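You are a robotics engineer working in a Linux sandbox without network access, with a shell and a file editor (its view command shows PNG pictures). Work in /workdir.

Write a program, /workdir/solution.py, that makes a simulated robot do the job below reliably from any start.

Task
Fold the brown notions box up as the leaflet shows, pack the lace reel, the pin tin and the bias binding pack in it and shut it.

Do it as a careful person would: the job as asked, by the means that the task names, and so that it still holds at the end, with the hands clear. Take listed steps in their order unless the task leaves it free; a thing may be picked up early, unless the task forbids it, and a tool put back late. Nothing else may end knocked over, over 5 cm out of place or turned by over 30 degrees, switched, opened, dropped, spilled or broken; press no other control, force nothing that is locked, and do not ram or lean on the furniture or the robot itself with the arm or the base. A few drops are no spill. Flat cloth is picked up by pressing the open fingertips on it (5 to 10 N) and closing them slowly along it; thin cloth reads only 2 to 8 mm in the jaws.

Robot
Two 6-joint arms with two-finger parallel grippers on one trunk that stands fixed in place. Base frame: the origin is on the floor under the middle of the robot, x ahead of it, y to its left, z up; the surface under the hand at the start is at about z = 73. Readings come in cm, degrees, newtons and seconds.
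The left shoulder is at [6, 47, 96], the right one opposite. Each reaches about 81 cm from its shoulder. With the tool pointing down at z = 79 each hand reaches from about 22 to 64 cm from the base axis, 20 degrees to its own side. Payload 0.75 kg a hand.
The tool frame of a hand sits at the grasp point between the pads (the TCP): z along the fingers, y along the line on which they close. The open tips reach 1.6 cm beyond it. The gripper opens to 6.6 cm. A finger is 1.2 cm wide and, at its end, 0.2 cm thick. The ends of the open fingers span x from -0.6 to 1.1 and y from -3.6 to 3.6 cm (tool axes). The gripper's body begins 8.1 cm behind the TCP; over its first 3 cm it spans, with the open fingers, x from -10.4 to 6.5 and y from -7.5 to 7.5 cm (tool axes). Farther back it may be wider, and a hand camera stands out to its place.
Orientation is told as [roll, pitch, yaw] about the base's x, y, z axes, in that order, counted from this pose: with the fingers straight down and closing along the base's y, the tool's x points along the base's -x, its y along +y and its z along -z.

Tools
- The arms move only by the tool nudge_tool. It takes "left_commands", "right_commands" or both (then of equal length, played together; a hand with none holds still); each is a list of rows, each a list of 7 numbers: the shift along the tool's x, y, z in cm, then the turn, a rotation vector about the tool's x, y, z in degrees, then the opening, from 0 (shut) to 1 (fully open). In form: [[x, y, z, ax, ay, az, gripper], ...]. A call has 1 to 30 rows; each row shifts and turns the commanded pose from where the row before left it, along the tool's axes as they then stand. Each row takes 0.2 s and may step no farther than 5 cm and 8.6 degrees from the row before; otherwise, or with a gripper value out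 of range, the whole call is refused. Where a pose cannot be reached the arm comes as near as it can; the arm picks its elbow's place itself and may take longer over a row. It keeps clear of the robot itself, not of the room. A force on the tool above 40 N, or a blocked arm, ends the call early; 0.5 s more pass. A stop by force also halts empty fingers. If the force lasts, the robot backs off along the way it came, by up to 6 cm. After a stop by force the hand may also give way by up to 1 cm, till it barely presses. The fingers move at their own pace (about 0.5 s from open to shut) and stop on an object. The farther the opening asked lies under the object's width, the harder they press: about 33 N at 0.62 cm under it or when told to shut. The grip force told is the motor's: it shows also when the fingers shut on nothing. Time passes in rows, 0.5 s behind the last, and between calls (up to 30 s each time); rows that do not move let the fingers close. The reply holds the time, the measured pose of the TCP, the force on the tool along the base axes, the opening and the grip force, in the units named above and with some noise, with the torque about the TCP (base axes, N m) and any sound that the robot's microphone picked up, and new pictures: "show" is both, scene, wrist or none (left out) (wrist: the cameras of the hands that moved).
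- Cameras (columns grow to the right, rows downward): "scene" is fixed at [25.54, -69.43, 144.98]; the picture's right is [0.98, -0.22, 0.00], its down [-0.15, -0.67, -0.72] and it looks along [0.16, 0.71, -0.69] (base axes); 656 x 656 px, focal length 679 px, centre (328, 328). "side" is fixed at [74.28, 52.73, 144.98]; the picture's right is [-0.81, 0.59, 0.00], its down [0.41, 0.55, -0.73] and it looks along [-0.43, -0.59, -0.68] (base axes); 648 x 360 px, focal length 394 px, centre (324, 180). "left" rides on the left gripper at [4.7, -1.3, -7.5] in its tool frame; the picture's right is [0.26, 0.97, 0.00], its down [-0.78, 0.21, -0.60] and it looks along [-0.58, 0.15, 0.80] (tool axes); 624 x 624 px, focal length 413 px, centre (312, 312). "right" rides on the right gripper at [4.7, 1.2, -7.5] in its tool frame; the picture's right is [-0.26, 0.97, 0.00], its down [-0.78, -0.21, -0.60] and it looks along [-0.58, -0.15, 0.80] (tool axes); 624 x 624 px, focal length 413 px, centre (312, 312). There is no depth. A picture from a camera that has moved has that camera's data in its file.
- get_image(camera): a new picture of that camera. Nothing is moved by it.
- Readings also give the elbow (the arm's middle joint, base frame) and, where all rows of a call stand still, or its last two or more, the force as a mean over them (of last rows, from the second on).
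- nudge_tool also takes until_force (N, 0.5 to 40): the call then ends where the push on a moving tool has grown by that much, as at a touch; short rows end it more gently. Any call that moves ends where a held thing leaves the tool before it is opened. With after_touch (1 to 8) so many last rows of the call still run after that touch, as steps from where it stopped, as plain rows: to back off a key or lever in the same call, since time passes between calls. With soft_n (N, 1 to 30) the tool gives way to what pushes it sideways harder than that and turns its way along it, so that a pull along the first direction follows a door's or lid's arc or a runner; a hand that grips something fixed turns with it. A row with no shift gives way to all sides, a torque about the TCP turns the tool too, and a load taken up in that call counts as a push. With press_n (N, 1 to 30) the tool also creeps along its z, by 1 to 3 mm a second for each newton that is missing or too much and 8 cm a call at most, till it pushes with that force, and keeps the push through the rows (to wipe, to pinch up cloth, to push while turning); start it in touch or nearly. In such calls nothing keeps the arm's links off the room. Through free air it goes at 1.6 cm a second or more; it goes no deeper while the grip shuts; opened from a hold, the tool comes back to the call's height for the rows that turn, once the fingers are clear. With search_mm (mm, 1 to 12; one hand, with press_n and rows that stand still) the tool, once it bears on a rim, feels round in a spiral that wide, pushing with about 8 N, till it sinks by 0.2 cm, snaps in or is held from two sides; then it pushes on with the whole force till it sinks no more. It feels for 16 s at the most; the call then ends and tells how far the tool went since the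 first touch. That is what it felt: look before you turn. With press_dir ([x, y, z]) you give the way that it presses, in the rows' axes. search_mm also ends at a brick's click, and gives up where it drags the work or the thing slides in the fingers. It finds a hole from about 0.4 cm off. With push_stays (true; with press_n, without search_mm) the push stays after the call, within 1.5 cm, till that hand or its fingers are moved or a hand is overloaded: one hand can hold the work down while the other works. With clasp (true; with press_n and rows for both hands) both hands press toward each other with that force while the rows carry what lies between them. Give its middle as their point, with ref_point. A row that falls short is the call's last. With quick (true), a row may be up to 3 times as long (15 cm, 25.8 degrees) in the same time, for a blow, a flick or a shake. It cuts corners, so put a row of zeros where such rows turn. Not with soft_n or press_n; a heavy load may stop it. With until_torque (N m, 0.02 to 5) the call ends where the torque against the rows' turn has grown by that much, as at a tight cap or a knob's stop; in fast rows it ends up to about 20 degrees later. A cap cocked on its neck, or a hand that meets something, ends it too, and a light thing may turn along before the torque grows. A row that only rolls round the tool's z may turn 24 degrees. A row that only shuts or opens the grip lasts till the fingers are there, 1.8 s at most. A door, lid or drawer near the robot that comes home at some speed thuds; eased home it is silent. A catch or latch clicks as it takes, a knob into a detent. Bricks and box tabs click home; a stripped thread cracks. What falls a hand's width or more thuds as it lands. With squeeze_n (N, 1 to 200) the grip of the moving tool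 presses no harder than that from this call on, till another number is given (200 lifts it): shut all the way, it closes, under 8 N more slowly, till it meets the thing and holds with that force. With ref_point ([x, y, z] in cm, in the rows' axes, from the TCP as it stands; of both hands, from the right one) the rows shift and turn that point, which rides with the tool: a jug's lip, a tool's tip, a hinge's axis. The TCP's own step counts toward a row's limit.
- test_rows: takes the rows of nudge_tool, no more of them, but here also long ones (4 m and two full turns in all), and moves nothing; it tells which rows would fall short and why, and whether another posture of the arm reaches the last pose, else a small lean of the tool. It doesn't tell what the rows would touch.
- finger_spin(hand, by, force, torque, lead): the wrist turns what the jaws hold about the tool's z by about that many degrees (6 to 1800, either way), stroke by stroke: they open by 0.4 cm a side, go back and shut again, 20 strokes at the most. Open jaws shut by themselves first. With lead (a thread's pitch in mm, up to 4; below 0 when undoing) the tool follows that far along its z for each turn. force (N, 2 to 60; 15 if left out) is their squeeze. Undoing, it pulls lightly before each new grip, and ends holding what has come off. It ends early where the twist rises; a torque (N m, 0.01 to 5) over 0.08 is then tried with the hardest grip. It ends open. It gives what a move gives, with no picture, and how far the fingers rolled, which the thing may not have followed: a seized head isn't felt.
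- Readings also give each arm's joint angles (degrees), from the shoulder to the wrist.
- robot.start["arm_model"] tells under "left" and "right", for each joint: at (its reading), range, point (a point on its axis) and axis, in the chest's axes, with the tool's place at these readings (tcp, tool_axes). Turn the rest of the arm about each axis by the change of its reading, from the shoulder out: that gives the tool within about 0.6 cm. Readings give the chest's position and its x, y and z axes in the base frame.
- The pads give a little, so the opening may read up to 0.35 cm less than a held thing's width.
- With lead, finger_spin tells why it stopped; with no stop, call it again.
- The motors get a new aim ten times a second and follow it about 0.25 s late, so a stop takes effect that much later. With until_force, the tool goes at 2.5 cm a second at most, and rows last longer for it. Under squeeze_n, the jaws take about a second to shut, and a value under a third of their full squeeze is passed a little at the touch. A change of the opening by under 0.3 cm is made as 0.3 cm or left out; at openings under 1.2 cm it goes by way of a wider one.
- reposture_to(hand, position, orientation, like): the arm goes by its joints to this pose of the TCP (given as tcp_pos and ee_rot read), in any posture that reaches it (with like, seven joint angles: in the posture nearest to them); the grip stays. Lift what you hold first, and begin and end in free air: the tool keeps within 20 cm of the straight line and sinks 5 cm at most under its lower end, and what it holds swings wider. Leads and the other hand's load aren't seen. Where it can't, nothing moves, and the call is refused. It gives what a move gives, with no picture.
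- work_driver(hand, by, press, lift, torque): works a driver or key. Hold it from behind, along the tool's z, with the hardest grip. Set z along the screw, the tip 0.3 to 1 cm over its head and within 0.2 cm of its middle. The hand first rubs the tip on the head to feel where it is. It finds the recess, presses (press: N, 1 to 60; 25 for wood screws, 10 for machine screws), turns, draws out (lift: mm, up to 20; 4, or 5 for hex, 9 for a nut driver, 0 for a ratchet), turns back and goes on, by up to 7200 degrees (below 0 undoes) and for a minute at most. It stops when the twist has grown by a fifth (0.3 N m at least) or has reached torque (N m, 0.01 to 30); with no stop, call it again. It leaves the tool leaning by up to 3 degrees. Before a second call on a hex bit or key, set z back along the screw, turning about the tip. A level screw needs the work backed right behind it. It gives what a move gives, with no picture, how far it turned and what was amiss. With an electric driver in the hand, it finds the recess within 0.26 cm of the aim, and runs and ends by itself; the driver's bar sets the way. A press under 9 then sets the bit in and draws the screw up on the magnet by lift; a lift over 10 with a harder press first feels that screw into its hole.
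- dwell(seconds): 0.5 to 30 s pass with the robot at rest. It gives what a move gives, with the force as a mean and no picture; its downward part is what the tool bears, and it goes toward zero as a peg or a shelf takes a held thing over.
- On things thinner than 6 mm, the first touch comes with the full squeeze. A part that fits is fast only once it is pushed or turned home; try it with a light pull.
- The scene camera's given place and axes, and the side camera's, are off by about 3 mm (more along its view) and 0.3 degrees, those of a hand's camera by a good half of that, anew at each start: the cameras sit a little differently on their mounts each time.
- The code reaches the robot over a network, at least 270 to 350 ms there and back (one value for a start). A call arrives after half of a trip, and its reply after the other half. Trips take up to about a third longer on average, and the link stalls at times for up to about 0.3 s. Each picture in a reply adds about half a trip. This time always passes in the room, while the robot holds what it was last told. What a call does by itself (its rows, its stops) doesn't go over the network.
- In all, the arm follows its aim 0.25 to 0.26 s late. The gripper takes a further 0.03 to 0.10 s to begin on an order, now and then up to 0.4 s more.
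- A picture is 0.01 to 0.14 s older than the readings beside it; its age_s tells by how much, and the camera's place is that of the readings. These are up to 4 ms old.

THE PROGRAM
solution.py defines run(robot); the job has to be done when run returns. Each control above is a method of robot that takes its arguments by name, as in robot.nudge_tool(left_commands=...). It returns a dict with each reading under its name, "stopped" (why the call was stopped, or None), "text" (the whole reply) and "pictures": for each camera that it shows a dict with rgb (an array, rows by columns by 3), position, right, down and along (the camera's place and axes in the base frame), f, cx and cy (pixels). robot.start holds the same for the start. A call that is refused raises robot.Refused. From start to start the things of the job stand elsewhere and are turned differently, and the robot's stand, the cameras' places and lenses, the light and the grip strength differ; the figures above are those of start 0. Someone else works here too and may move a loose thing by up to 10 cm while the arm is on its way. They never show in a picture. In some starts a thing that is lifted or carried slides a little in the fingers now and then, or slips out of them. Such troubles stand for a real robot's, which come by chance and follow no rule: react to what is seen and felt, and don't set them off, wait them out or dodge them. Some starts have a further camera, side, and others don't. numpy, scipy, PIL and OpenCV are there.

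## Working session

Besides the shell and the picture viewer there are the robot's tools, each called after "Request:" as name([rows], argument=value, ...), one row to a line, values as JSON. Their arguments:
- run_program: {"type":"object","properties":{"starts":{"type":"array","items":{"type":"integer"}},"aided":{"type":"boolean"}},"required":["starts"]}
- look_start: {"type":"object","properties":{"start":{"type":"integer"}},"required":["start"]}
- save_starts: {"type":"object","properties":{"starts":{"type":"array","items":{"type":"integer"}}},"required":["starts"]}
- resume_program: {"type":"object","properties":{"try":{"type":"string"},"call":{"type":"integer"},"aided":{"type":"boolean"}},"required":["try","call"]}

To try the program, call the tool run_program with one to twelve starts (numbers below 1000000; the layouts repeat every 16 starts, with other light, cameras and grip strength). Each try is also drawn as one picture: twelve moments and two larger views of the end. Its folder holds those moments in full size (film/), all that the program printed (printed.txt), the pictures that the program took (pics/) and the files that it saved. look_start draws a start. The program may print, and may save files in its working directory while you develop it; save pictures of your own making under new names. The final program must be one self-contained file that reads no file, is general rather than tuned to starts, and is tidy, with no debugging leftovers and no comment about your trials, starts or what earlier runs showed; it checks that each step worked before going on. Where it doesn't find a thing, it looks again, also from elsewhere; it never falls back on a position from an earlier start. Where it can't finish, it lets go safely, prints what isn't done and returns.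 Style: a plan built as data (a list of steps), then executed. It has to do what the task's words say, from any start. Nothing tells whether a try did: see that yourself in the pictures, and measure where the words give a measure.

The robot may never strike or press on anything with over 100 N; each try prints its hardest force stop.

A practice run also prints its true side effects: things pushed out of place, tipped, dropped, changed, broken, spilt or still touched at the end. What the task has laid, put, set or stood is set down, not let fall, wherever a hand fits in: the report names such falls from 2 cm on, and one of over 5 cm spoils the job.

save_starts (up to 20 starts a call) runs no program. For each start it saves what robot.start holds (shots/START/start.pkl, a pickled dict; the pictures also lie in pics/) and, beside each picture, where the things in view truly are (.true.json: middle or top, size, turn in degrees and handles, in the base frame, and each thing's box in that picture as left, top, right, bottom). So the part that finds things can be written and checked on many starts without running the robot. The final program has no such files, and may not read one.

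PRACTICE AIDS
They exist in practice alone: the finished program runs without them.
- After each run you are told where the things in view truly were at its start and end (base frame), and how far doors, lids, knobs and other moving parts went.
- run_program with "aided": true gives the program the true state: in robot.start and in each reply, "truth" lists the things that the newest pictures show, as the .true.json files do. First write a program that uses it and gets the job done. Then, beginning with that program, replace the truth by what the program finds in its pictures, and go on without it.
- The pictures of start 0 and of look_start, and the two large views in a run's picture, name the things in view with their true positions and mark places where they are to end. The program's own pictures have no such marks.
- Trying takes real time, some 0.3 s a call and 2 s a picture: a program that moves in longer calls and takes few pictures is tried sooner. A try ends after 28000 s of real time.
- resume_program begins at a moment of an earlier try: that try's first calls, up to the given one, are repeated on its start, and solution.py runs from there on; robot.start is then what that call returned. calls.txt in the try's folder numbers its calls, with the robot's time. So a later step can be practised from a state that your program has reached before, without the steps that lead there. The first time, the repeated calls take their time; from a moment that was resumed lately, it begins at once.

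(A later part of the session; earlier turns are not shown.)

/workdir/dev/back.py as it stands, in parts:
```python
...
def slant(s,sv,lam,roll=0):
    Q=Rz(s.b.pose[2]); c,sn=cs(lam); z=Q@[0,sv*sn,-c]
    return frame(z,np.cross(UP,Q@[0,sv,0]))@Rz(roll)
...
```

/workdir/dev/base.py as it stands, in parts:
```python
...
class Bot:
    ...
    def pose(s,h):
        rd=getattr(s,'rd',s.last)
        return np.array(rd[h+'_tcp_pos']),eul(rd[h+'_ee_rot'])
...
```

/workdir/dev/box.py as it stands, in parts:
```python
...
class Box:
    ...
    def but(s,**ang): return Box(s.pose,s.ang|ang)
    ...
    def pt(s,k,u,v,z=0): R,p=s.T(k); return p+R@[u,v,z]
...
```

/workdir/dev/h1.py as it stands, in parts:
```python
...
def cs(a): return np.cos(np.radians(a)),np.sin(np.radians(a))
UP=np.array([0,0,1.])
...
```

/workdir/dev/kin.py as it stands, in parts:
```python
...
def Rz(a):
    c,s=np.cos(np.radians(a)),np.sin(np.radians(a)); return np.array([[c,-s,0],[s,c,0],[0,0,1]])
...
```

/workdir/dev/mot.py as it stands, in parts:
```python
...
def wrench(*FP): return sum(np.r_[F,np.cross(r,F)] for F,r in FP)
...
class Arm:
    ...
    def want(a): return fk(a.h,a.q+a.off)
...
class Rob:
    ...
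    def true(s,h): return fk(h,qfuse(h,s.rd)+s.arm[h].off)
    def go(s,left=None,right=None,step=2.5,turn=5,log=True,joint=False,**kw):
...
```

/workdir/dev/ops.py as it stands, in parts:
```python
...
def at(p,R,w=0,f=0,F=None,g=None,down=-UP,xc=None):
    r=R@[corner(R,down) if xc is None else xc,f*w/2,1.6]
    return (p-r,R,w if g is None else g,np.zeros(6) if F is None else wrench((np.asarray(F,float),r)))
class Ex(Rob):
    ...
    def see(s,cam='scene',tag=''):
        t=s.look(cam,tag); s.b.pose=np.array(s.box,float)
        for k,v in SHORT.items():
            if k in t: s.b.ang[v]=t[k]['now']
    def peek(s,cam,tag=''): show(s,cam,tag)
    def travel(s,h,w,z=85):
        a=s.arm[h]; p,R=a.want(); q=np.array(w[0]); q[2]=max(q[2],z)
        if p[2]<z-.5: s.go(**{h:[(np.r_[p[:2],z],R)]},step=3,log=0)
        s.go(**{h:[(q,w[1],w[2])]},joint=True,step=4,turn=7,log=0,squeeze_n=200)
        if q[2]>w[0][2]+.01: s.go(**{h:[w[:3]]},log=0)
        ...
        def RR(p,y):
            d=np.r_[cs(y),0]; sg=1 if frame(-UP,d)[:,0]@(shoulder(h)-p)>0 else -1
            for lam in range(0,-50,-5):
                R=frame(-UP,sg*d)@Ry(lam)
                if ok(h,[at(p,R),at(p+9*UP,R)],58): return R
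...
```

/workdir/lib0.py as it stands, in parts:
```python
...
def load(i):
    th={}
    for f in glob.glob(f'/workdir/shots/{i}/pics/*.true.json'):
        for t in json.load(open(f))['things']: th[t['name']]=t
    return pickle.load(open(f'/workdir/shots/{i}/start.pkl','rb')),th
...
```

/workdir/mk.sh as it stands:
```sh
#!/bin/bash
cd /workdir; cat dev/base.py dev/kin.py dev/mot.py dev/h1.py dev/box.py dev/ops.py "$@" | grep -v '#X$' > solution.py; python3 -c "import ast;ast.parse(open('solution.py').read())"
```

View /workdir/tmp/leaf.png

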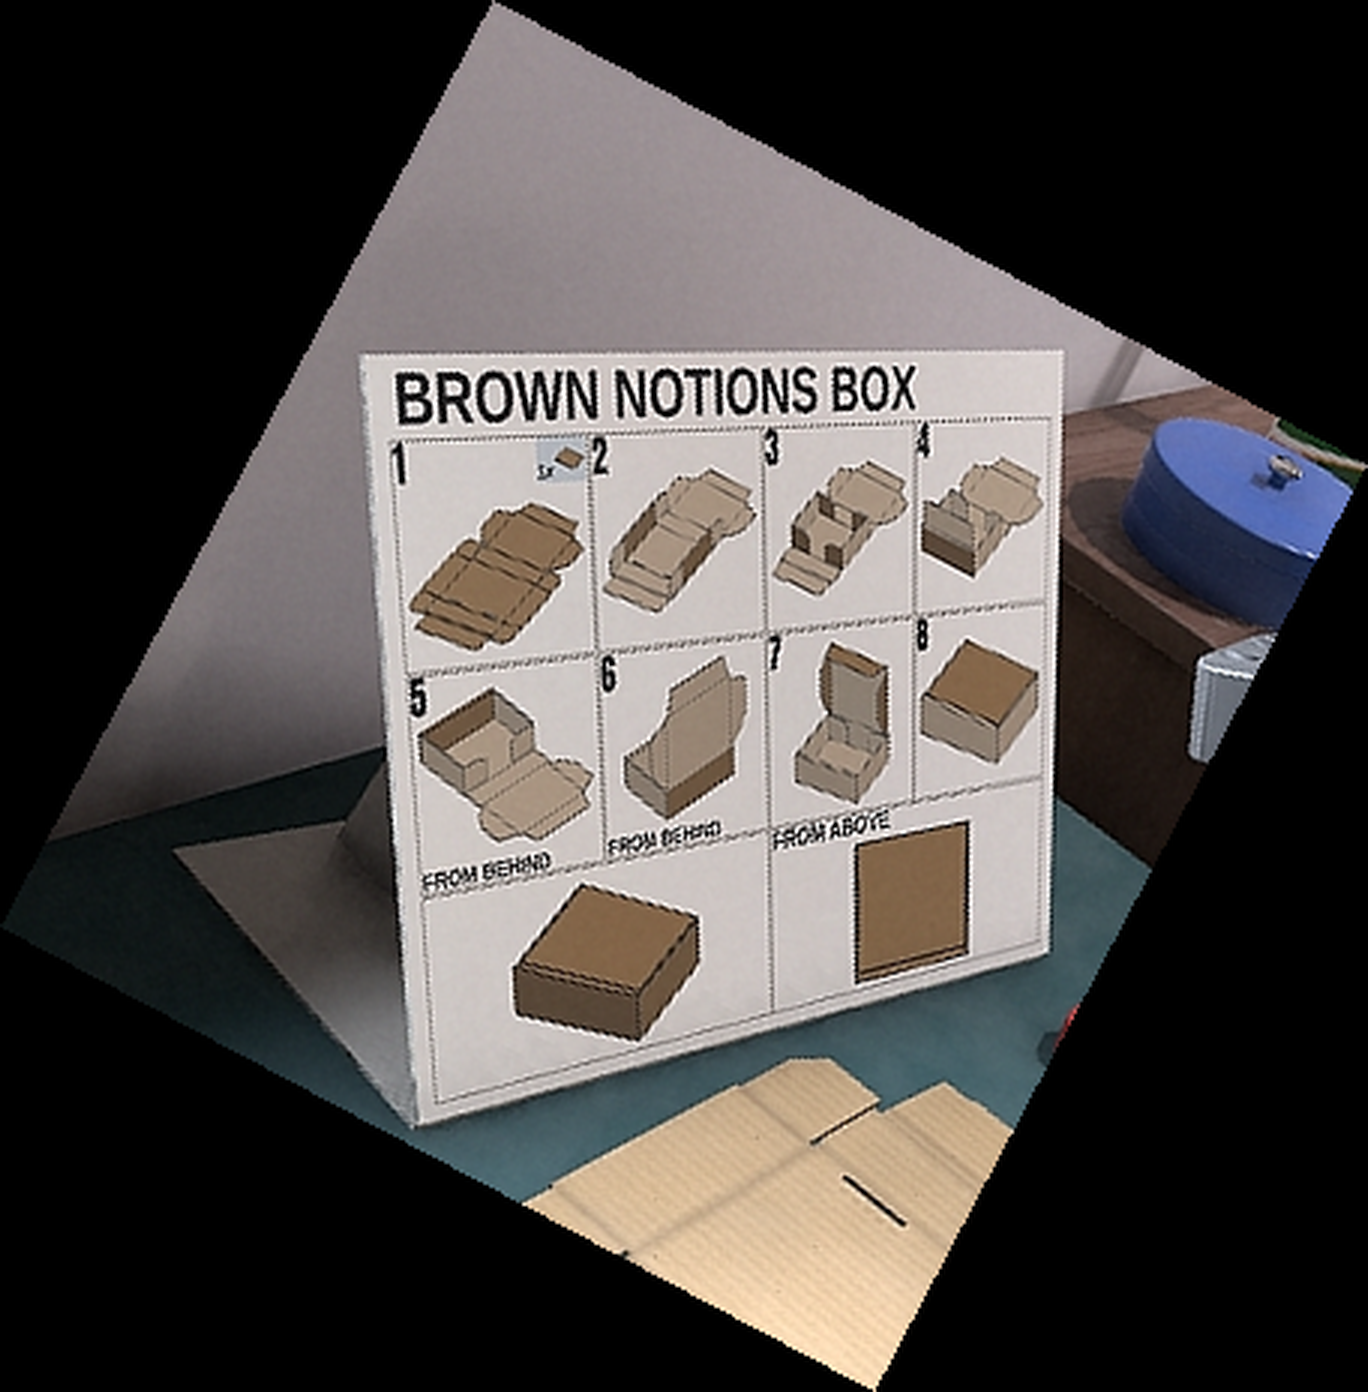

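```bash
cd /workdir; cat dev/fit0.py dev/fitlib.py dev/an3.py; python3 - <<'E'
import json
t=json.load(open('shots/9/pics/000_scene.true.json')) if __import__('os').path.exists('shots/9/pics/000_scene.true.json') else None
import glob; print(glob.glob('shots/9/*')+glob.glob('shots/9/pics/*'))
if t:
    for x in (t if isinstance(t,list) else t.get('things',t)): print(x)
E
```

```text
import numpy as np,cv2,pickle,sys
from scipy.spatial.transform import Rotation as Rot
from scipy.optimize import least_squares
from scipy.ndimage import map_coordinates
from PIL import Image
np.set_printoptions(precision=2, suppress=True, linewidth=200)
HALF=[(6.6,28.5),(7.7,24.5),(8.2,24.5),(8.2,23.7),(12.2,22.2),(12.2,16.5),(11.4,14.8),(10.4,13.4),(9.3,12.5),(8.2,12.1),(8.2,11.7),(8.8,11.7),(8.8,12),(12.3,12),(13.3,10.1),(13.3,6.6),(13.45,6.6),(13.45,-6.6),(13.3,-6.6),(13.3,-10.5),(12.3,-12.5),(8.8,-12.5),(8.8,-11.7),(8.3,-11.7),(8.1,-17.1),(6.6,-17.1),(6.4,-17.4),(3.2,-17.4),(3,-17.1)]
def outline(H):
    H=np.array(H); return np.vstack([H,(H*[-1,1])[::-1]])
def samples(O,ds=.3):
    P=[];N=[];I=[]
    for i,(a,b) in enumerate(zip(O,np.roll(O,-1,0))):
        L=np.linalg.norm(b-a)
        if L<.9: continue
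        for t in np.arange(.3,L-.25,ds):
            P.append(a+(b-a)*t/L); d=(b-a)/L; N.append([-d[1],d[0]]); I.append(i)
    return np.array(P),np.array(N),np.array(I)
def camT(c):
    R=np.column_stack([c['right'],c['down'],c['along']]); return np.array(c['position'],float),Rot.from_matrix(R).as_matrix()
def pr(c,p,R,P):
    d=(P-p)@R; return d[...,:2]/d[...,2:]*c['f']+[c['cx']-.5,c['cy']-.5]
def cardness(rgb):
    a=cv2.GaussianBlur(rgb.astype(np.float32),(0,0),.7)
    return (a[...,0]-a[...,1]*.5-a[...,2]*.5)/(a.sum(2)/3+20)
def fit(c,ctr,yaw,H=HALF,z=73.2):
    P,N,I=samples(outline(H)); B=Rot.from_euler('z',yaw,degrees=True).as_matrix()
    W=np.c_[P,np.zeros(len(P))]@B.T+[ctr[0],ctr[1],z]; WN=np.c_[N,np.zeros(len(P))]@B.T
    p0,R0=camT(c); x=np.zeros(6); C=cardness(c['rgb']); G=cv2.GaussianBlur(c['rgb'].astype(np.float32),(0,0),.7)
    def T(x): return p0+x[:3],Rot.from_rotvec(x[3:],degrees=True).as_matrix()@R0
    for rad in(40,25,12,6,4,3):
        q=pr(c,*T(x),W); n=pr(c,*T(x),W+.05*WN)-q; n/=np.linalg.norm(n,axis=1)[:,None]
        s=np.arange(-rad-5,rad+5.01,.5); S=q[:,None]+n[:,None]*s[None,:,None]
        sm=lambda A:map_coordinates(A,[S[...,1],S[...,0]],order=1,cval=np.nan)
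        v=sm(C); gr=sm(G[...,1]-G[...,0]); r=sm(G[...,0])
        k=np.arange(10,len(s)-10); sc=(r[:,k-1]-r[:,k+1]); good=(v[:,k-8]>.05)&(gr[:,k+9]>4)
        sc=np.where(good,np.nan_to_num(sc),0); j=sc.argmax(1); ok=sc.max(1)>5
        e=q+n*s[k][j][:,None]
        f=lambda x:np.r_[((pr(c,*T(x),W[ok])-e[ok])*n[ok]).sum(1),x[:3]/3,x[3:]/8]
        x=least_squares(f,x,loss='cauchy',f_scale=max(.7,rad/6)).x
    res=f(x)[:-6]
    return x,T(x),ok,res,I
if __name__=='__main__':
    L=pickle.load(open('runs/003_start4/log.pkl','rb')); ims=[]; out=[]
    for d in L[1:]:
        h=list(d['pictures'])[0]; c=d['pictures'][h]
        x,(p,R),ok,res,I=fit(c,[48.43,-3.0],1.2)
        p0,R0=camT(c); tcp=np.array(d[h+'_tcp_pos']); dt=p+R@R0.T@(tcp-p0)-tcp
        print(h,np.array(d[h+'_joint angles']),'dtcp',dt,'drot',x[3:],ok.sum(),np.round(np.median(abs(res)),2))
        out.append((h,c,p,R,ok.sum(),np.median(abs(res))))
        im=c['rgb'].copy(); O=outline(HALF); B=Rot.from_euler('z',1.2,degrees=True).as_matrix()
        q=pr(c,p,R,np.c_[O,np.zeros(len(O))]@B.T+[48.43,-3,73.2]); cv2.polylines(im,[np.int32(q*16)],True,(255,0,255),1,cv2.LINE_AA,4); ims.append(cv2.resize(im,(312,312),interpolation=cv2.INTER_AREA))
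    Image.fromarray(np.vstack([np.hstack(ims[i:i+6]) for i in(0,6,12)])).save('tmp/a.png'); pickle.dump(out,open('tmp/fits.pkl','wb'))
from scipy.optimize import least_squares
from scipy.ndimage import map_coordinates
np.set_printoptions(precision=2, suppress=True, linewidth=200)
HALF=[(6.6,28.5),(7.7,24.5),(8.2,24.5),(8.2,23.7),(12.2,22.2),(12.2,16.5),(11.4,14.8),(10.4,13.4),(9.3,12.5),(8.2,12.1),(8.2,11.7),(8.8,11.7),(8.8,12),(12.3,12),(13.3,10.1),(13.3,6.6),(13.45,6.6),(13.45,-6.6),(13.3,-6.6),(13.3,-10.5),(12.3,-12.5),(8.8,-12.5),(8.8,-11.7),(8.3,-11.7),(8.1,-17.1),(6.6,-17.1),(6.4,-17.4),(3.2,-17.4),(3,-17.1)]
def outline(H):
    H=np.array(H); return np.vstack([H,(H*[-1,1])[::-1]])
def samples(O,ds=.3):
    P=[];N=[];I=[]
    for i,(a,b) in enumerate(zip(O,np.roll(O,-1,0))):
        L=np.linalg.norm(b-a)
        if L<.9: continue
        for t in np.arange(.3,L-.25,ds):
            P.append(a+(b-a)*t/L); d=(b-a)/L; N.append([-d[1],d[0]]); I.append(i)
    return np.array(P),np.array(N),np.array(I)
def camT(c):
    R=np.column_stack([c['right'],c['down'],c['along']]); return np.array(c['position'],float),Rot.from_matrix(R).as_matrix()
def pr(c,p,R,P):
    d=(P-p)@R; return d[...,:2]/d[...,2:]*c['f']+[c['cx']-.5,c['cy']-.5]
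def cardness(rgb):
    a=cv2.GaussianBlur(rgb.astype(np.float32),(0,0),.7)
    return (a[...,0]-a[...,1]*.5-a[...,2]*.5)/(a.sum(2)/3+20)
def fit(c,ctr,yaw,H=HALF,z=73.2):
    P,N,I=samples(outline(H)); B=Rot.from_euler('z',yaw,degrees=True).as_matrix()
    W=np.c_[P,np.zeros(len(P))]@B.T+[ctr[0],ctr[1],z]; WN=np.c_[N,np.zeros(len(P))]@B.T
    p0,R0=camT(c); x=np.zeros(6); C=cardness(c['rgb']); G=cv2.GaussianBlur(c['rgb'].astype(np.float32),(0,0),.7)
    def T(x): return p0+x[:3],Rot.from_rotvec(x[3:],degrees=True).as_matrix()@R0
    for rad in(40,25,12,6,4,3):
        q=pr(c,*T(x),W); n=pr(c,*T(x),W+.05*WN)-q; n/=np.linalg.norm(n,axis=1)[:,None]
        s=np.arange(-rad-5,rad+5.01,.5); S=q[:,None]+n[:,None]*s[None,:,None]
        sm=lambda A:map_coordinates(A,[S[...,1],S[...,0]],order=1,cval=np.nan)
        v=sm(C); gr=sm(G[...,1]-G[...,0]); r=sm(G[...,0])
        k=np.arange(10,len(s)-10); sc=(r[:,k-1]-r[:,k+1]); good=(v[:,k-8]>.05)&(gr[:,k+9]>4)
        sc=np.where(good,np.nan_to_num(sc),0); j=sc.argmax(1); ok=sc.max(1)>5
        e=q+n*s[k][j][:,None]
        f=lambda x:np.r_[((pr(c,*T(x),W[ok])-e[ok])*n[ok]).sum(1),x[:3]/3,x[3:]/8]
        x=least_squares(f,x,loss='cauchy',f_scale=max(.7,rad/6)).x
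    res=f(x)[:-6]
    return x,T(x),ok,res,I
import sys;sys.path.insert(0,'dev')
from kin import *;from base import *;from fit0 import *
D=pickle.load(open('tmp/D.pkl','rb'))
def edges(d,H,rad=3):
    c=d['im'];P,N,I=samples(outline(H),.25);B=Rz(d['box'][2])
    W=np.c_[P,np.zeros(len(P))]@B.T+[*d['box'][:2],73.3];WN=np.c_[N,np.zeros(len(P))]@B.T
    q=pr(c,d['p'],d['R'],W);T=np.cross(WN,[0,0,1]);t=pr(c,d['p'],d['R'],W+.05*T)-q;n0=pr(c,d['p'],d['R'],W+.05*WN)-q
    n=np.c_[t[:,1],-t[:,0]];n/=np.linalg.norm(n,axis=1)[:,None];n*=np.sign((n*n0).sum(1))[:,None]
    G=cv2.GaussianBlur(c['rgb'].astype(np.float32),(0,0),.6)
    s=np.arange(-rad-6,rad+6.01,.25);S=q[:,None]+n[:,None]*s[None,:,None]
    sm=lambda A:map_coordinates(A,[S[...,1],S[...,0]],order=1,cval=np.nan)
    r=sm(G[...,0]);g=sm(G[...,1]);bl=sm(G[...,2]);k=np.arange(24,len(s)-24)
    gr=np.nan_to_num(r[:,k-2]-r[:,k+2]);ok=(r[:,8]-bl[:,8]>10)&(g[:,-1]-r[:,-1]>6)&(gr.max(1)>12)&(((W-d['p'])@d['R'])[:,2]>3)
    w=np.clip(gr-.5*gr.max(1)[:,None],0,None);off=(w*s[k]).sum(1)/(w.sum(1)+1e-9)
    return P[ok],N[ok],I[ok],W[ok],WN[ok],(q+n*off[:,None])[ok],n[ok]
H=np.array(HALF);nH=len(H);O=outline(H);delta=np.zeros(nH*2)
def eid(I): return np.where(I<nH-1,I,np.where(I==nH-1,nH-1,np.where(I==2*nH-1,nH,2*nH-2-I)))
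for it in range(4):
    A=[];Y=[]
    for d in D:
        P,N,I,W,WN,e,n=edges(d,H);E=eid(I);W2=W+WN*delta[E][:,None];c=d['im']
        f=lambda x:((pr(c,d['p']+x[:3],rv(x[3:])@d['R'],W2)-e)*n).sum(1)
        r=least_squares(f,np.zeros(6),loss='cauchy',f_scale=.3);x=r.x;res=f(x)
        d['p']=d['p']+x[:3];d['R']=rv(x[3:])@d['R'];d['med']=np.median(abs(res));d['obs']=(W2,e,n,res)
        J=np.array([(f(np.eye(6)[k]*1e-4+x*0)-f(x*0))/1e-4 for k in range(6)]).T
        g=((pr(c,d['p'],d['R'],W2+.01*WN)-pr(c,d['p'],d['R'],W2))*n).sum(1)/.01
        M=np.zeros((len(E),2*nH));M[np.arange(len(E)),E]=g;w=1/np.sqrt(1+(res/.3)**2)
        J*=w[:,None];M*=w[:,None];Q=np.linalg.qr(J)[0];A.append(M-Q@(Q.T@M));Y.append(-(res*w-Q@(Q.T@(res*w))))
        d['sd']=np.sqrt(np.diag(np.linalg.inv(J.T@J)))*.3
    A=np.vstack(A+[np.eye(2*nH)*10]);Y=np.concatenate(Y+[-delta*10]);delta+=np.linalg.lstsq(A,Y,rcond=None)[0]
    print(np.median([d['med'] for d in D]))
for i in range(nH+1):
    if abs(delta[i])>1e-4: print(O[i if i<nH else -1],O[(i+1) if i<nH else 0],round(delta[i],3),end=' | ')
pickle.dump(D,open('tmp/D2.pkl','wb'))
print()
# error model
def grav(h,q):
    p,R,P,A=chain(h,q);ms=[(1,(P[1]+P[2])/2,.8),(2,(P[2]+P[4])/2,.7),(4,P[4]+R[:,2]*7,.9)];t=np.zeros(6)
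    for j in range(6):
        for k,c,m in ms:
            if j<=k or k==4: t[j]+=np.cross((c-P[j])/100,[0,0,-9.81*m])@A[j]
    return t
for d in D:
    h=d['h'];d['q']=qread(h,d['rd']);p0,Rc=camT(d['im']);d['T0']=(p0,Rc);d['g']=grav(h,d['q']);d['e']=ik(h,*d['cmd'])-d['q']
def resid(G,x,use):
    out=[]
    for d in G:
        h=d['h'];dq=x[:6].copy()
        if use>0: dq+=x[12:18]*d['g']
        if use>1: dq+=x[18:24]*np.tanh(d['g']/.1)
        p,R=fk(h,d['q']);p2,R2=fk(h,d['q']+dq);p0,Rc=d['T0']
        pc=p2+R2@(R.T@(p0-p)+x[6:9]);Rc2=R2@rv(x[9:12])@R.T@Rc
        W,e,n,res=d['obs'];k=abs(res)<.6
        out.append(((pr(d['im'],pc,Rc2,W[k])-e[k])*n[k]).sum(1)[::4])
    return out
for st in(4,9):
  for h in SIDE:
    G=[d for d in D if d['st']==st and d['h']==h and d['med']<.3]
    for use in(0,1,2):
        r=least_squares(lambda x:np.r_[np.concatenate(resid(G,x,use)),x[:6]/1,x[6:9]/.07,x[9:12]/.07,x[12:]*1],np.zeros(24),loss='soft_l1');x=r.x
        print(st,h,len(G),use,'rms',np.array([np.sqrt(np.mean(a*a)) for a in resid(G,x,use)]).round(1) if use else '','\n   off',x[:6],'cam',x[6:12],'sag',x[12:18],'play',x[18:24])
['shots/9/start.pkl', 'shots/9/pics', 'shots/9/pics/000_scene.png', 'shots/9/pics/000_left.json', 'shots/9/pics/000_left.png', 'shots/9/pics/000_side.true.json', 'shots/9/pics/000_scene.json', 'shots/9/pics/000_scene.true.json', 'shots/9/pics/000_right.true.json', 'shots/9/pics/000_right.png', 'shots/9/pics/000_left.true.json', 'shots/9/pics/000_side.json', 'shots/9/pics/000_right.json', 'shots/9/pics/000_side.png']
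{'name': 'brown notions box', 'centre': [44.6, -11.6, 73.1], 'size': [17.3, 13.8, 0.3], 'yaw': 3.0, 'tilt': 0, 'foot_top_z': [73.0, 73.3], 'box': [263, 284, 466, 406]}
{'name': 'lace reel', 'centre': [44.2, 34.4, 73.9], 'size': [5.2, 5.2, 1.8], 'yaw': -4.0, 'tilt': 0, 'foot_top_z': [73.0, 74.8], 'box': [222, 124, 259, 153]}
{'name': 'brown notions box inside', 'top': [44.6, -11.4, 73.3], 'size': [14.6, 10.1], 'yaw': 3.0}
{'name': 'pin tin', 'centre': [34.6, -34.6, 73.9], 'size': [5.0, 5.0, 1.8], 'yaw': 95.0, 'tilt': 0, 'foot_top_z': [73.0, 74.8], 'box': [324, 501, 384, 562]}
{'name': 'bias binding pack', 'centre': [32.8, 25.2, 73.8], 'size': [6.8, 4.0, 1.7], 'yaw': -43.0, 'tilt': 0, 'foot_top_z': [73.0, 74.7], 'box': [147, 168, 206, 200]}
{'name': 'brown notions box left front ear', 'centre': [34.0, -21.6, 73.1], 'handles': [[35.0, -23.8, 73.1]], 'moves': 'turns', 'axis': [-1.0, -0.04, 0.0], 'pivot': [33.8, -18.7, 73.1], 'now': -0.0, 'shut_open': [90.0, 0.0], 'box': [265, 404, 330, 458]}
{'name': 'brown notions box left side', 'centre': [33.5, -12.1, 73.1], 'moves': 'turns', 'axis': [-0.04, 1.0, 0.0], 'pivot': [36.0, -12.0, 73.1], 'now': 0.0, 'shut_open': [90.0, 0.0], 'box': [222, 323, 309, 418]}
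{'name': 'brown notions box front wall', 'centre': [45.0, -20.9, 73.1], 'moves': 'turns', 'axis': [-1.0, -0.04, 0.0], 'pivot': [44.9, -18.5, 73.1], 'now': -0.0, 'shut_open': [90.0, 0.0], 'box': [310, 359, 491, 442]}
{'name': 'brown notions box wall top', 'centre': [45.1, -23.6, 73.1], 'moves': 'turns', 'axis': [-1.0, -0.04, 0.0], 'pivot': [45.1, -23.3, 73.1], 'now': -0.0, 'shut_open': [90.0, 0.0], 'box': [333, 390, 490, 444]}
{'name': 'brown notions box inner wall', 'centre': [45.3, -26.3, 73.1], 'handles': [[45.3, -27.9, 73.1]], 'moves': 'turns', 'axis': [-1.0, -0.04, 0.0], 'pivot': [45.1, -24.0, 73.1], 'now': 0.0, 'shut_open': [90.0, 0.0], 'box': [335, 394, 513, 480]}
{'name': 'brown notions box lid flap', 'centre': [43.4, 14.9, 73.1], 'handles': [[43.4, 16.1, 73.1]], 'moves': 'turns', 'axis': [1.0, 0.04, 0.0], 'pivot': [43.5, 12.9, 73.1], 'now': 0.0, 'shut_open': [90.0, 0.0], 'box': [222, 195, 337, 234]}
{'name': 'brown notions box left back ear', 'centre': [33.1, -2.8, 73.1], 'handles': [[34.0, -0.7, 73.1]], 'moves': 'turns', 'axis': [1.0, 0.04, 0.0], 'pivot': [33.2, -5.5, 73.1], 'now': 0.0, 'shut_open': [90.0, 0.0], 'box': [214, 294, 261, 333]}
{'name': 'brown notions box back wall', 'centre': [44.2, -2.3, 73.1], 'moves': 'turns', 'axis': [1.0, 0.04, 0.0], 'pivot': [44.3, -4.7, 73.1], 'now': -0.0, 'shut_open': [90.0, 0.0], 'box': [249, 261, 405, 321]}
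{'name': 'brown notions box left lid wing', 'centre': [33.8, 6.4, 73.1], 'handles': [[32.3, 7.4, 73.1]], 'moves': 'turns', 'axis': [-0.04, 1.0, 0.0], 'pivot': [35.6, 6.2, 73.1], 'now': 0.0, 'shut_open': [90.0, 0.0], 'box': [193, 238, 251, 294]}
{'name': 'brown notions box lid', 'centre': [43.8, 6.5, 73.1], 'moves': 'turns', 'axis': [1.0, 0.04, 0.0], 'pivot': [44.1, 0.1, 73.1], 'now': -0.0, 'shut_open': [90.0, 0.0], 'box': [218, 207, 384, 294]}
{'name': 'brown notions box right front ear', 'centre': [56.1, -20.6, 73.1], 'handles': [[55.7, -22.9, 73.1]], 'moves': 'turns', 'axis': [-1.0, -0.04, 0.0], 'pivot': [56.0, -17.7, 73.1], 'now': -0.0, 'shut_open': [90.0, 0.0], 'box': [467, 346, 525, 396]}
```

```bash
cd /workdir; cat > dev/e41.py <<'E'
def shut(s):
    V=Rz(s.b.pose[2])[:,1]; RR=slant(s,1,63); RO=-90
    def RL(t): return slant(s,-1,t,RO)
    sg=1 if RL(0)[:,1]@V>0 else -1
    def L(bw,lid=0,r=10.5,out=0,F=0,t=50,w=0):
        b=s.b.but(BW=bw,LID=lid); Q,_=b.T('LID'); return at(b.pt('LID',0,11.7+r,-.15-out),RL(t),w,-sg,xc=0,F=-F*Q[:,2])
    def S(v,up=0,F=0): return at(s.b.pt('F',0,v,4.85+up),RR,g=4,xc=.6,F=F*UP)
    def T(lid,F=0,fw=0,out=0):
        b=s.b.but(BW=90,LID=lid); return at(b.pt('LID',0,11.7+.7,-.15-out),RL(90-lid),6.6,sg,xc=0,F=F*UP+fw*V)
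    RF=slant(s,1,60,90)
    if RF[0,0]>0: RF=slant(s,1,60,-90)
    def P(lid,fl,r=3,F=0,out=0,D=0):
        b=s.b.but(BW=90,LID=lid,FL=fl); Q,_=b.T('FL'); return at(b.pt('FL',0,24.5+r,-.2-out),RF,g=0,xc=0,F=-F*Q[:,2]+D*UP)
    def say(tag,cam='right'):
        s.see(cam,tag); b=s.b; Q,c=b.T('F'); p,R=s.true('right'); pl,Rl=s.true('left'); print('      tip',(Q.T@(b.pt('FL',0,28.4,-.15)-c))[1:],'finger',Q.T@(p+1.6*R[:,2]-c),'rear',Q.T@(pl+Rl@[0,sg*3.3,1.6]-c))
    p,R=s.arm['right'].want(); s.go(right=[(p,R,3),(p,R,3),(p+5*UP,R,3)],log=0)
    s.travel('right',S(-5.8,3),z=83); s.go(right=[S(-5.8,.5),S(-5.8),S(-5.8,F=16)],step=1)
    bw=39; w=L(bw,out=2.5); s.go(left=[w],joint=True)
    s.go(left=[*[L(f,F=1,out=.2) for f in(45,55,65,75,85)],L(90,F=2,out=.2),L(90,12,9.5,F=2,out=.2,w=3),L(90,24,8.3,F=2,w=6.6),L(90,36,7.3,F=2,w=6.6)]); s.peek('scene','36')
    s.go(left=[T(45,2,2),T(53,2,2),T(61,3,2),T(61,12,3)]); say('61','scene')
    s.go(right=[S(-5.8),S(-6,.6),S(-9,.6),S(-13,1)]); say('released')
    s.go(left=[T(66,15,3)]); s.go(right=[P(66,49,3.2,out=2.5)],joint=True); s.go(right=[P(66,49,3.2,out=1)]*4); say('ready')
    s.go(right=[P(66,55,3.2,1),P(66,70,3.1,3),P(66,85,3,5.5)],left=[T(66,15,3),T(66,15,4),T(66,15,5)],step=.5); say('85')
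    s.go(right=[P(67,100,3,6.5),P(68,108,3,6.5)],left=[T(67,15,5),T(68,15,5)],step=.5); say('108')
    s.go(right=[P(71,108,3,6.5),P(74,105,2.5,7)],left=[T(71,15,5),T(75,15,5)],step=.5); say('in'); s.peek('scene')
    s.go(right=[P(74,105,2.5,0,out=.5),P(74,105,2.5,0,out=4)],left=[T(77,15,3),T(78,15,2)]); say('free')
    s.go(left=[T(85,15,1),T(92,15,0)],step=1); say('down')
    s.go(left=[T(92),T(90,out=2),T(90,out=6)]); say('off'); s.see('scene')
def run(robot):
    s=Ex(robot,9,[39.4,4,0],dict(LS=89,RS=89,LF=90,RF=90,FW=89,WT=90,IW=89,LB=92,RB=88,LW=94,RW=93,FL=49,BW=39),['left','right'])
    shut(s)
E
./mk.sh dev/back.py dev/e41.py
```

```text
(no output)
```

Request:
resume_program(try="073_start9", call=448, aided=true)

```text
start 9: the program ran to its end; ended at 821 s after 32 calls; force stops 0; side effects: finished was pushed out of place; notions box lid is still touched; picture: runs/075_start9/film.png
truly, at the start (base frame, cm): brown notions box middle [44.6, -11.6, 73.1], turned 3.0 degrees; lace reel middle [44.2, 34.4, 73.9], turned -4.0 degrees; brown notions box inside top [44.6, -11.4, 73.3], turned 3.0 degrees; pin tin middle [34.6, -34.6, 73.9], turned 95.0 degrees; bias binding pack middle [32.8, 25.2, 73.8], turned -43.0 degrees; brown notions box left front ear middle [34.0, -21.6, 73.1], turned to -0.0 degrees (shut 90.0, open 0.0); brown notions box left side middle [33.5, -12.1, 73.1], turned to 0.0 degrees (shut 90.0, open 0.0); brown notions box front wall middle [45.0, -20.9, 73.1], turned to -0.0 degrees (shut 90.0, open 0.0); brown notions box wall top middle [45.1, -23.6, 73.1], turned to -0.0 degrees (shut 90.0, open 0.0); brown notions box inner wall middle [45.3, -26.3, 73.1], turned to 0.0 degrees (shut 90.0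, open 0.0); brown notions box lid flap middle [43.4, 14.9, 73.1], turned to 0.0 degrees (shut 90.0, open 0.0); brown notions box left back ear middle [33.1, -2.8, 73.1], turned to 0.0 degrees (shut 90.0, open 0.0); brown notions box back wall middle [44.2, -2.3, 73.1], turned to -0.0 degrees (shut 90.0, open 0.0); brown notions box left lid wing middle [33.8, 6.4, 73.1], turned to 0.0 degrees (shut 90.0, open 0.0); brown notions box lid middle [43.8, 6.5, 73.1], turned to -0.0 degrees (shut 90.0, open 0.0); brown notions box right front ear middle [56.1, -20.6, 73.1], turned to -0.0 degrees (shut 90.0, open 0.0)
truly, at the end (base frame, cm): brown notions box middle [40.2, 3.3, 73.2], turned 2.0 degrees; lace reel middle [52.3, 32.6, 75.6], turned 5.0 degrees; brown notions box inside top [40.2, 3.5, 73.3], turned 2.0 degrees; pin tin middle [55.9, -42.2, 73.9], turned 95.0 degrees; bias binding pack middle [60.5, 32.4, 73.8], turned 7.0 degrees; brown notions box lid middle [40.1, 6.0, 81.9], turned to 60.6 degrees (shut 90.0, open 0.0); brown notions box wall top middle [40.4, -3.3, 77.9], turned to 93.7 degrees (shut 90.0, open 0.0); brown notions box front wall middle [40.4, -3.6, 75.6], turned to 89.4 degrees (shut 90.0, open 0.0); brown notions box inner wall middle [40.4, -2.9, 75.5], turned to 85.4 degrees (shut 90.0, open 0.0); brown notions box lid flap middle [40.4, -0.8, 86.5], turned to 21.3 degrees (shut 90.0, open 0.0); brown notions box left lid wing middle [32.1, 4.4, 80.7], turned to 93.4 degrees (shut 90.0, open 0.0); brown notions box right lid wing middle [48.3, 4.9, 80.7], turned to 92.6 degrees (shut 90.0, open 0.0); brown notions box back wall middle [40.0, 10.6, 75.5], turned to 80.4 degrees (shut 90.0, open 0.0); brown notions box left back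 ear middle [34.0, 9.7, 75.6], turned to 88.9 degrees (shut 90.0, open 0.0); brown notions box right back ear middle [46.0, 10.1, 75.5], turned to 89.2 degrees (shut 90.0, open 0.0); brown notions box left side middle [31.6, 3.0, 75.6], turned to 89.7 degrees (shut 90.0, open 0.0)
truly, parts that move: brown notions box left front ear turns from 90 (shut) to 0 (open) degrees: -0 at the start, -0 to -0 on the way, -0 at the end; brown notions box left side turns from 90 (shut) to 0 (open) degrees: 0 at the start, 0 to 89.7 on the way, 89.7 at the end; brown notions box front wall turns from 90 (shut) to 0 (open) degrees: -0 at the start, -0 to 90.5 on the way, 89.4 at the end; brown notions box wall top turns from 90 (shut) to 0 (open) degrees: -0 at the start, -0 to 93.9 on the way, 93.7 at the end; brown notions box inner wall turns from 90 (shut) to 0 (open) degrees: 0 at the start, 0 to 90.4 on the way, 85.4 at the end; brown notions box lid flap turns from 90 (shut) to 0 (open) degrees: 0 at the start, -3.3 to 68.9 on the way, 21.3 at the end; brown notions box left back ear turns from 90 (shut) to 0 (open) degrees: 0 at the start, 0 to 91.6 on the way, 88.9 at the end; brown notions box back wall turns from 90 (shut) to 0 (open) degrees: -0 at the start, -0 to 90.6 on the way, 80.4 at the end
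er=[-0.2  0.5  0.8] F=[-8.  9. 21.] w=6.5 g=0.2
#16 t=805 r e=[ 0.06 -0.17 -0.18] er=[-0.1  0.1  0.1] F=[ 1.  0. -7.] w=0.0 g=20.9
#17 t=807 r e=[ 0.13 -0.12 -0.14] er=[-0.3  0.2  0.1] F=[-6. -4.  4.] w=0.0 g=20.8
   ready [18] [39.4, 3.9, 73.1] 0.0 0 LS=90 RS=90 LB=92 FW=89 WT=94 IW=85 BW=91 LID=66 LW=94 RW=93 FL=48
      tip [-8.49  8.36] finger [ 0.13 -8.23  9.59] rear [-0.23  6.29  5.18]
#19 t=809 l e=[-0.18 -0.11 -0.11] er=[0.2 0.5 0.3] F=[-4.  9. 20.] w=6.55 g=0.1
#19 t=809 r e=[-0.25 -0.13 -0.41] er=[-0.6  0.2  0.2] F=[-5. -9.  4.] w=0.0 g=21.1
   85 [20] [39.4, 3.9, 73.1] 0.0 0 LS=90 RS=90 LB=92 FW=89 WT=94 IW=85 BW=91 LID=75 LW=94 RW=93 FL=63
      tip [-8.24  5.13] finger [-0.26 -6.56  7.06] rear [-0.21  6.22  5.12]
#21 t=811 l e=[ 0.03  0.43 -0.15] er=[0.3 0.8 1.1] F=[-9. 16. 22.] w=6.6 g=0.0
#21 t=811 r e=[ 0.09 -0.58  0.02] er=[-0.4 -0.3  0.1] F=[-12. -23.  14.] w=0.0 g=21.0
   108 [22] [39.7, 4.1, 73.1] 1.0 0 LS=90 RS=90 LB=89 FW=90 WT=94 IW=85 BW=86 LID=81 LW=94 RW=93 FL=69
      tip [-7.56  4.52] finger [-0.29 -6.16  6.63] rear [-0.26  6.56  5.07]
#23 t=813 l e=[ 0.1   0.61 -0.08] er=[0.3 1.  1.2] F=[-9. 17. 24.] w=6.6 g=0.1
#23 t=813 r e=[ 0.23 -0.3   0.56] er=[ 0.6 -0.5  0.2] F=[ -5. -17.  13.] w=0.0 g=21.0
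   in [24] [40.0, 4.4, 73.1] 2.0 0 LS=90 RS=90 LB=89 FW=90 WT=94 IW=85 BW=86 LID=82 LW=94 RW=93 FL=66
      tip [-7.72  4.34] finger [-0.2  -6.24  6.41] rear [-0.17  6.59  5.06]
    [25] [40.0, 4.4, 73.1] 2.0 0 LS=90 RS=90 LB=89 FW=90 WT=94 IW=85 BW=86 LID=82 LW=94 RW=93 FL=66
#26 t=816 l e=[-0.12 -0.05 -0.09] er=[-0.   0.5  0.2] F=[-8. 10. 21.] w=6.58 g=0.0
#26 t=816 r e=[-0.07 -0.03 -0.19] er=[-0.4 -0.  -0. ] F=[ 8.  5. -8.] w=0.0 g=20.8
   free [27] [40.1, 4.4, 73.1] 2.0 0 LS=90 RS=90 LB=90 FW=89 WT=94 IW=85 BW=91 LID=84 LW=93 RW=93 FL=48
      tip [-8.87  3.6 ] finger [-0.17 -9.68  5.7 ] rear [-0.25  6.21  5.  ]
#28 t=818 l e=[-0.21 -0.09  0.41] er=[-0.6  0.2  0. ] F=[-13.  15.  25.] w=6.47 g=0.0
   down [29] [40.1, 4.4, 73.1] 2.0 0 LS=90 RS=90 LB=90 FW=89 WT=94 IW=85 BW=91 LID=88 LW=93 RW=93 FL=-3
      tip [-9.83  5.47] finger [-0.22 -9.69  5.73] rear [-0.22  6.09  5.3 ]
#30 t=820 l e=[ 0.    0.05 -0.21] er=[0.2 0.4 0.2] F=[ 1.  0. -6.] w=6.58 g=0.1
   off [31] [40.2, 3.3, 73.2] 2.0 0 LS=90 RS=90 LB=89 RB=89 FW=89 WT=94 IW=85 BW=81 LID=61 LW=93 RW=93 FL=21
      tip [-5.98 14.05] finger [-0.28 -8.61  5.79] rear [-0.08  7.36 10.75]
    [32] [40.2, 3.3, 73.2] 2.0 0 LS=90 LB=89 RB=89 FW=89 WT=94 IW=85 BW=80 LID=61 LW=93 RW=93 FL=21
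```

```bash
cd /workdir; python3 - <<'E'
s=open('dev/e41.py').read()
a=s.index("    RF=slant(s,1,60,90)"); b=s.index("    def say(")
s=s[:a]+'''    def P(lid,fl,F=0,out=0,z=5.4):
        b=s.b.but(BW=90,LID=lid,FL=fl); Q,c=b.T('F'); t=Q.T@(b.pt('FL',0,28.4,-.15)-c); ph=np.clip(lid+fl-90-75,-20,5)
        R=slant(s,1,ph+23,90)
        if R[0,0]>0: R=slant(s,1,ph+23,-90)
        z=max(z,t[2]-2); v=t[1]+(t[2]-z)*np.tan(np.radians(ph))-.2-out; p=c+Q@[0,v,z]; w=at(p,R,g=0,xc=0); f=Q@[0,-F*cs(ph+20)[0],-F*cs(ph+20)[1]]
        return (*w[:3],wrench((f,c+Q@t-w[0])))
'''+s[b:]
a=s.index("    s.go(left=[T(66,15,3)]); s.go"); b=s.index("    s.go(left=[T(85,15,1)")
s=s[:a]+'''    s.go(left=[T(64,15,3)]); s.go(right=[P(64,49,out=2.5)],joint=True); s.go(right=[P(64,49,out=.7)]*4); say('ready')
    s.go(right=[P(64,55,1.5),P(64,70,3.5),P(64,85,5.5)],left=[T(64,15,3),T(64,15,4),T(64,15,5)],step=.5); say('85')
    s.go(right=[P(64,100,6.5),P(65,108,6.5)],left=[T(64,15,5),T(65,15,5)],step=.5); say('108')
    s.go(right=[P(69,107,6.5),P(72,105,6.5)],left=[T(70,15,5),T(76,15,5)],step=.5); say('in'); s.peek('scene')
    s.go(right=[P(72,105,0,out=.5),P(72,105,0,out=4,z=6)],left=[T(77,15,3),T(78,15,2)]); say('free')
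'''+s[b:]
open('dev/e42.py','w').write(s)
E
./mk.sh dev/back.py dev/e42.py
```

```text
(no output)
```

Request:
resume_program(try="073_start9", call=448, aided=true)

```text
start 9: the program ran to its end; ended at 823 s after 32 calls; force stops 0; side effects: finished was pushed out of place; picture: runs/076_start9/film.png
truly, at the start (base frame, cm): brown notions box middle [44.6, -11.6, 73.1], turned 3.0 degrees; lace reel middle [44.2, 34.4, 73.9], turned -4.0 degrees; brown notions box inside top [44.6, -11.4, 73.3], turned 3.0 degrees; pin tin middle [34.6, -34.6, 73.9], turned 95.0 degrees; bias binding pack middle [32.8, 25.2, 73.8], turned -43.0 degrees; brown notions box left front ear middle [34.0, -21.6, 73.1], turned to -0.0 degrees (shut 90.0, open 0.0); brown notions box left side middle [33.5, -12.1, 73.1], turned to 0.0 degrees (shut 90.0, open 0.0); brown notions box front wall middle [45.0, -20.9, 73.1], turned to -0.0 degrees (shut 90.0, open 0.0); brown notions box wall top middle [45.1, -23.6, 73.1], turned to -0.0 degrees (shut 90.0, open 0.0); brown notions box inner wall middle [45.3, -26.3, 73.1], turned to 0.0 degrees (shut 90.0, open 0.0); brown notions box lid flap middle [43.4, 14.9, 73.1], turned to 0.0 degrees (shut 90.0, open 0.0); brown notions box left back ear middle [33.1, -2.8, 73.1], turned to 0.0 degrees (shut 90.0, open 0.0); brown notions box back wall middle [44.2, -2.3, 73.1], turned to -0.0 degrees (shut 90.0, open 0.0); brown notions box left lid wing middle [33.8, 6.4, 73.1], turned to 0.0 degrees (shut 90.0, open 0.0); brown notions box lid middle [43.8, 6.5, 73.1], turned to -0.0 degrees (shut 90.0, open 0.0); brown notions box right front ear middle [56.1, -20.6, 73.1], turned to -0.0 degrees (shut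 90.0, open 0.0)
truly, at the end (base frame, cm): brown notions box middle [39.4, 3.8, 73.1], turned 0.0 degrees; lace reel middle [52.3, 32.6, 75.6], turned 5.0 degrees; brown notions box inside top [39.4, 4.0, 73.3], turned 0.0 degrees; pin tin middle [55.9, -42.2, 73.9], turned 95.0 degrees; bias binding pack middle [60.5, 32.4, 73.8], turned 7.0 degrees; brown notions box wall top middle [39.4, -2.8, 77.9], turned to 93.9 degrees (shut 90.0, open 0.0); brown notions box front wall middle [39.4, -3.1, 75.6], turned to 89.4 degrees (shut 90.0, open 0.0); brown notions box inner wall middle [39.4, -2.4, 75.5], turned to 85.2 degrees (shut 90.0, open 0.0); brown notions box lid flap middle [39.4, -2.0, 75.9], turned to 86.5 degrees (shut 90.0, open 0.0); brown notions box lid middle [39.4, 4.5, 77.9], turned to 93.1 degrees (shut 90.0, open 0.0); brown notions box back wall middle [39.5, 10.8, 75.6], turned to 87.4 degrees (shut 90.0, open 0.0); brown notions box left back ear middle [33.5, 10.4, 75.6], turned to 89.8 degrees (shut 90.0, open 0.0); brown notions box left lid wing middle [31.4, 4.3, 76.1], turned to 94.2 degrees (shut 90.0, open 0.0); brown notions box right lid wing middle [47.5, 4.2, 76.1], turned to 93.2 degrees (shut 90.0, open 0.0); brown notions box left side middle [30.8, 3.8, 75.6], turned to 89.7 degrees (shut 90.0, open 0.0); brown notions box right side middle [48.1, 3.8, 75.6], turned to 90.0 degrees (shut 90.0, open 0.0)
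truly, parts that move: brown notions box left front ear turns from 90 (shut) to 0 (open) degrees: -0 at the start, -0 to -0 on the way, -0 at the end; brown notions box left side turns from 90 (shut) to 0 (open) degrees: 0 at the start, 0 to 89.7 on the way, 89.7 at the end; brown notions box front wall turns from 90 (shut) to 0 (open) degrees: -0 at the start, -0 to 90.5 on the way, 89.4 at the end; brown notions box wall top turns from 90 (shut) to 0 (open) degrees: -0 at the start, -0 to 93.9 on the way, 93.9 at the end; brown notions box inner wall turns from 90 (shut) to 0 (open) degrees: 0 at the start, 0 to 90.4 on the way, 85.2 at the end; brown notions box lid flap turns from 90 (shut) to 0 (open) degrees: 0 at the start, 0 to 116 on the way, 86.5 at the end; brown notions box left back ear turns from 90 (shut) to 0 (open) degrees: 0 at the start, 0 to 92.1 on the way, 89.8 at the end; brown notions box back wall turns from 90 (shut) to 0 (open) degrees: -0 at the start, -0 to 90.6 on the way, 87.4 at the end
4] er=[-0.3  0.4  0.6] F=[-8. 10. 21.] w=6.5 g=0.1
#16 t=805 r e=[-0.14  0.   -0.2 ] er=[-0.3 -0.2  0.2] F=[-6. -8.  1.] w=0.0 g=21.4
#17 t=807 r e=[-0.06  0.06 -0.11] er=[-0.  -0.1  0. ] F=[-9. -9.  1.] w=0.0 g=21.3
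   ready [18] [39.4, 3.9, 73.1] 0.0 0 LS=90 RS=90 LB=92 FW=89 WT=94 IW=85 BW=91 LID=64 LW=94 RW=93 FL=48
      tip [-8.32  9.03] finger [-0.06 -9.72  6.92] rear [-0.23  6.31  5.19]
#19 t=810 l e=[-0.17 -0.06 -0.04] er=[-0.   0.4  0.4] F=[-7. 12. 22.] w=6.5 g=0.0
#19 t=810 r e=[-0.18 -0.01 -0.19] er=[-0.3 -0.   0.4] F=[12. 10. -6.] w=0.0 g=21.3
   85 [20] [39.4, 3.9, 73.1] 0.0 0 LS=90 RS=90 LB=92 FW=89 WT=94 IW=85 BW=91 LID=64 LW=94 RW=93 FL=86
      tip [-6.74  7.06] finger [-0.18 -7.46  5.21] rear [-0.21  6.28  5.2 ]
#21 t=812 l e=[-0.18 -0.07 -0.01] er=[-0.2  0.6  0.3] F=[-7. 13. 21.] w=6.53 g=0.1
#21 t=812 r e=[-0.7   0.52 -0.09] er=[-0.2 -0.1  0.9] F=[12. 10. -9.] w=0.0 g=20.8
   108 [22] [39.4, 3.9, 73.1] 0.0 0 LS=90 RS=90 LB=92 FW=89 WT=94 IW=85 BW=91 LID=64 LW=94 RW=93 FL=116
      tip [-4.84  6.29] finger [-0.71 -4.93  5.31] rear [-0.22  6.25  5.21]
#23 t=814 l e=[-0.17 -0.06  0.01] er=[-0.3  0.4  0.4] F=[-8. 13. 20.] w=6.53 g=0.1
#23 t=814 r e=[-0.57  0.23 -0.42] er=[-0.3  0.3  0.4] F=[ 11.   6. -10.] w=0.0 g=20.9
   in [24] [39.4, 3.9, 73.1] 0.0 0 LS=90 RS=90 LB=92 FW=89 WT=94 IW=85 BW=91 LID=75 LW=94 RW=93 FL=109
      tip [-5.37  4.  ] finger [-0.58 -5.65  4.98] rear [-0.21  6.19  5.11]
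    [25] [39.4, 3.9, 73.1] 0.0 0 LS=90 RS=90 LB=92 FW=89 WT=94 IW=85 BW=91 LID=76 LW=94 RW=93 FL=109
#26 t=817 l e=[-0.15 -0.09 -0.01] er=[0.  0.4 0.4] F=[-7.  9. 21.] w=6.58 g=0.1
#26 t=817 r e=[ 0.03  0.02 -0.16] er=[-0.   0.2 -0. ] F=[ 8.  6. -5.] w=0.0 g=21.0
   free [27] [39.4, 3.8, 73.1] 0.0 0 LS=90 RS=90 LB=92 FW=89 WT=94 IW=85 BW=91 LID=78 LW=94 RW=93 FL=98
      tip [-6.1   3.49] finger [ 0.03 -9.81  5.84] rear [-0.19  6.26  5.08]
#28 t=819 l e=[-0.19  0.01  0.02] er=[ 0.1 -0.1  0.5] F=[-7.  9. 21.] w=6.6 g=0.2
   down [29] [39.4, 3.8, 73.1] 0.0 0 LS=90 RS=90 LB=92 FW=89 WT=94 IW=85 BW=90 LID=93 LW=94 RW=93 FL=88
      tip [-6.02  0.25] finger [-0.01 -9.83  5.87] rear [-0.22  6.2   4.95]
#30 t=821 l e=[-0.04 -0.01 -0.11] er=[0.1 0.1 0. ] F=[-1.  1. -5.] w=6.58 g=0.0
   off [31] [39.4, 3.8, 73.1] 0.0 0 LS=90 RS=90 LB=90 FW=89 WT=94 IW=85 BW=87 LID=93 LW=94 RW=93 FL=86
      tip [-6.04  0.8 ] finger [-0.01 -9.83  5.91] rear [-0.04  6.19 10.85]
    [32] [39.4, 3.8, 73.1] 0.0 0 LS=90 RS=90 LB=90 FW=89 WT=94 IW=85 BW=87 LID=93 LW=94 RW=93 FL=86
```

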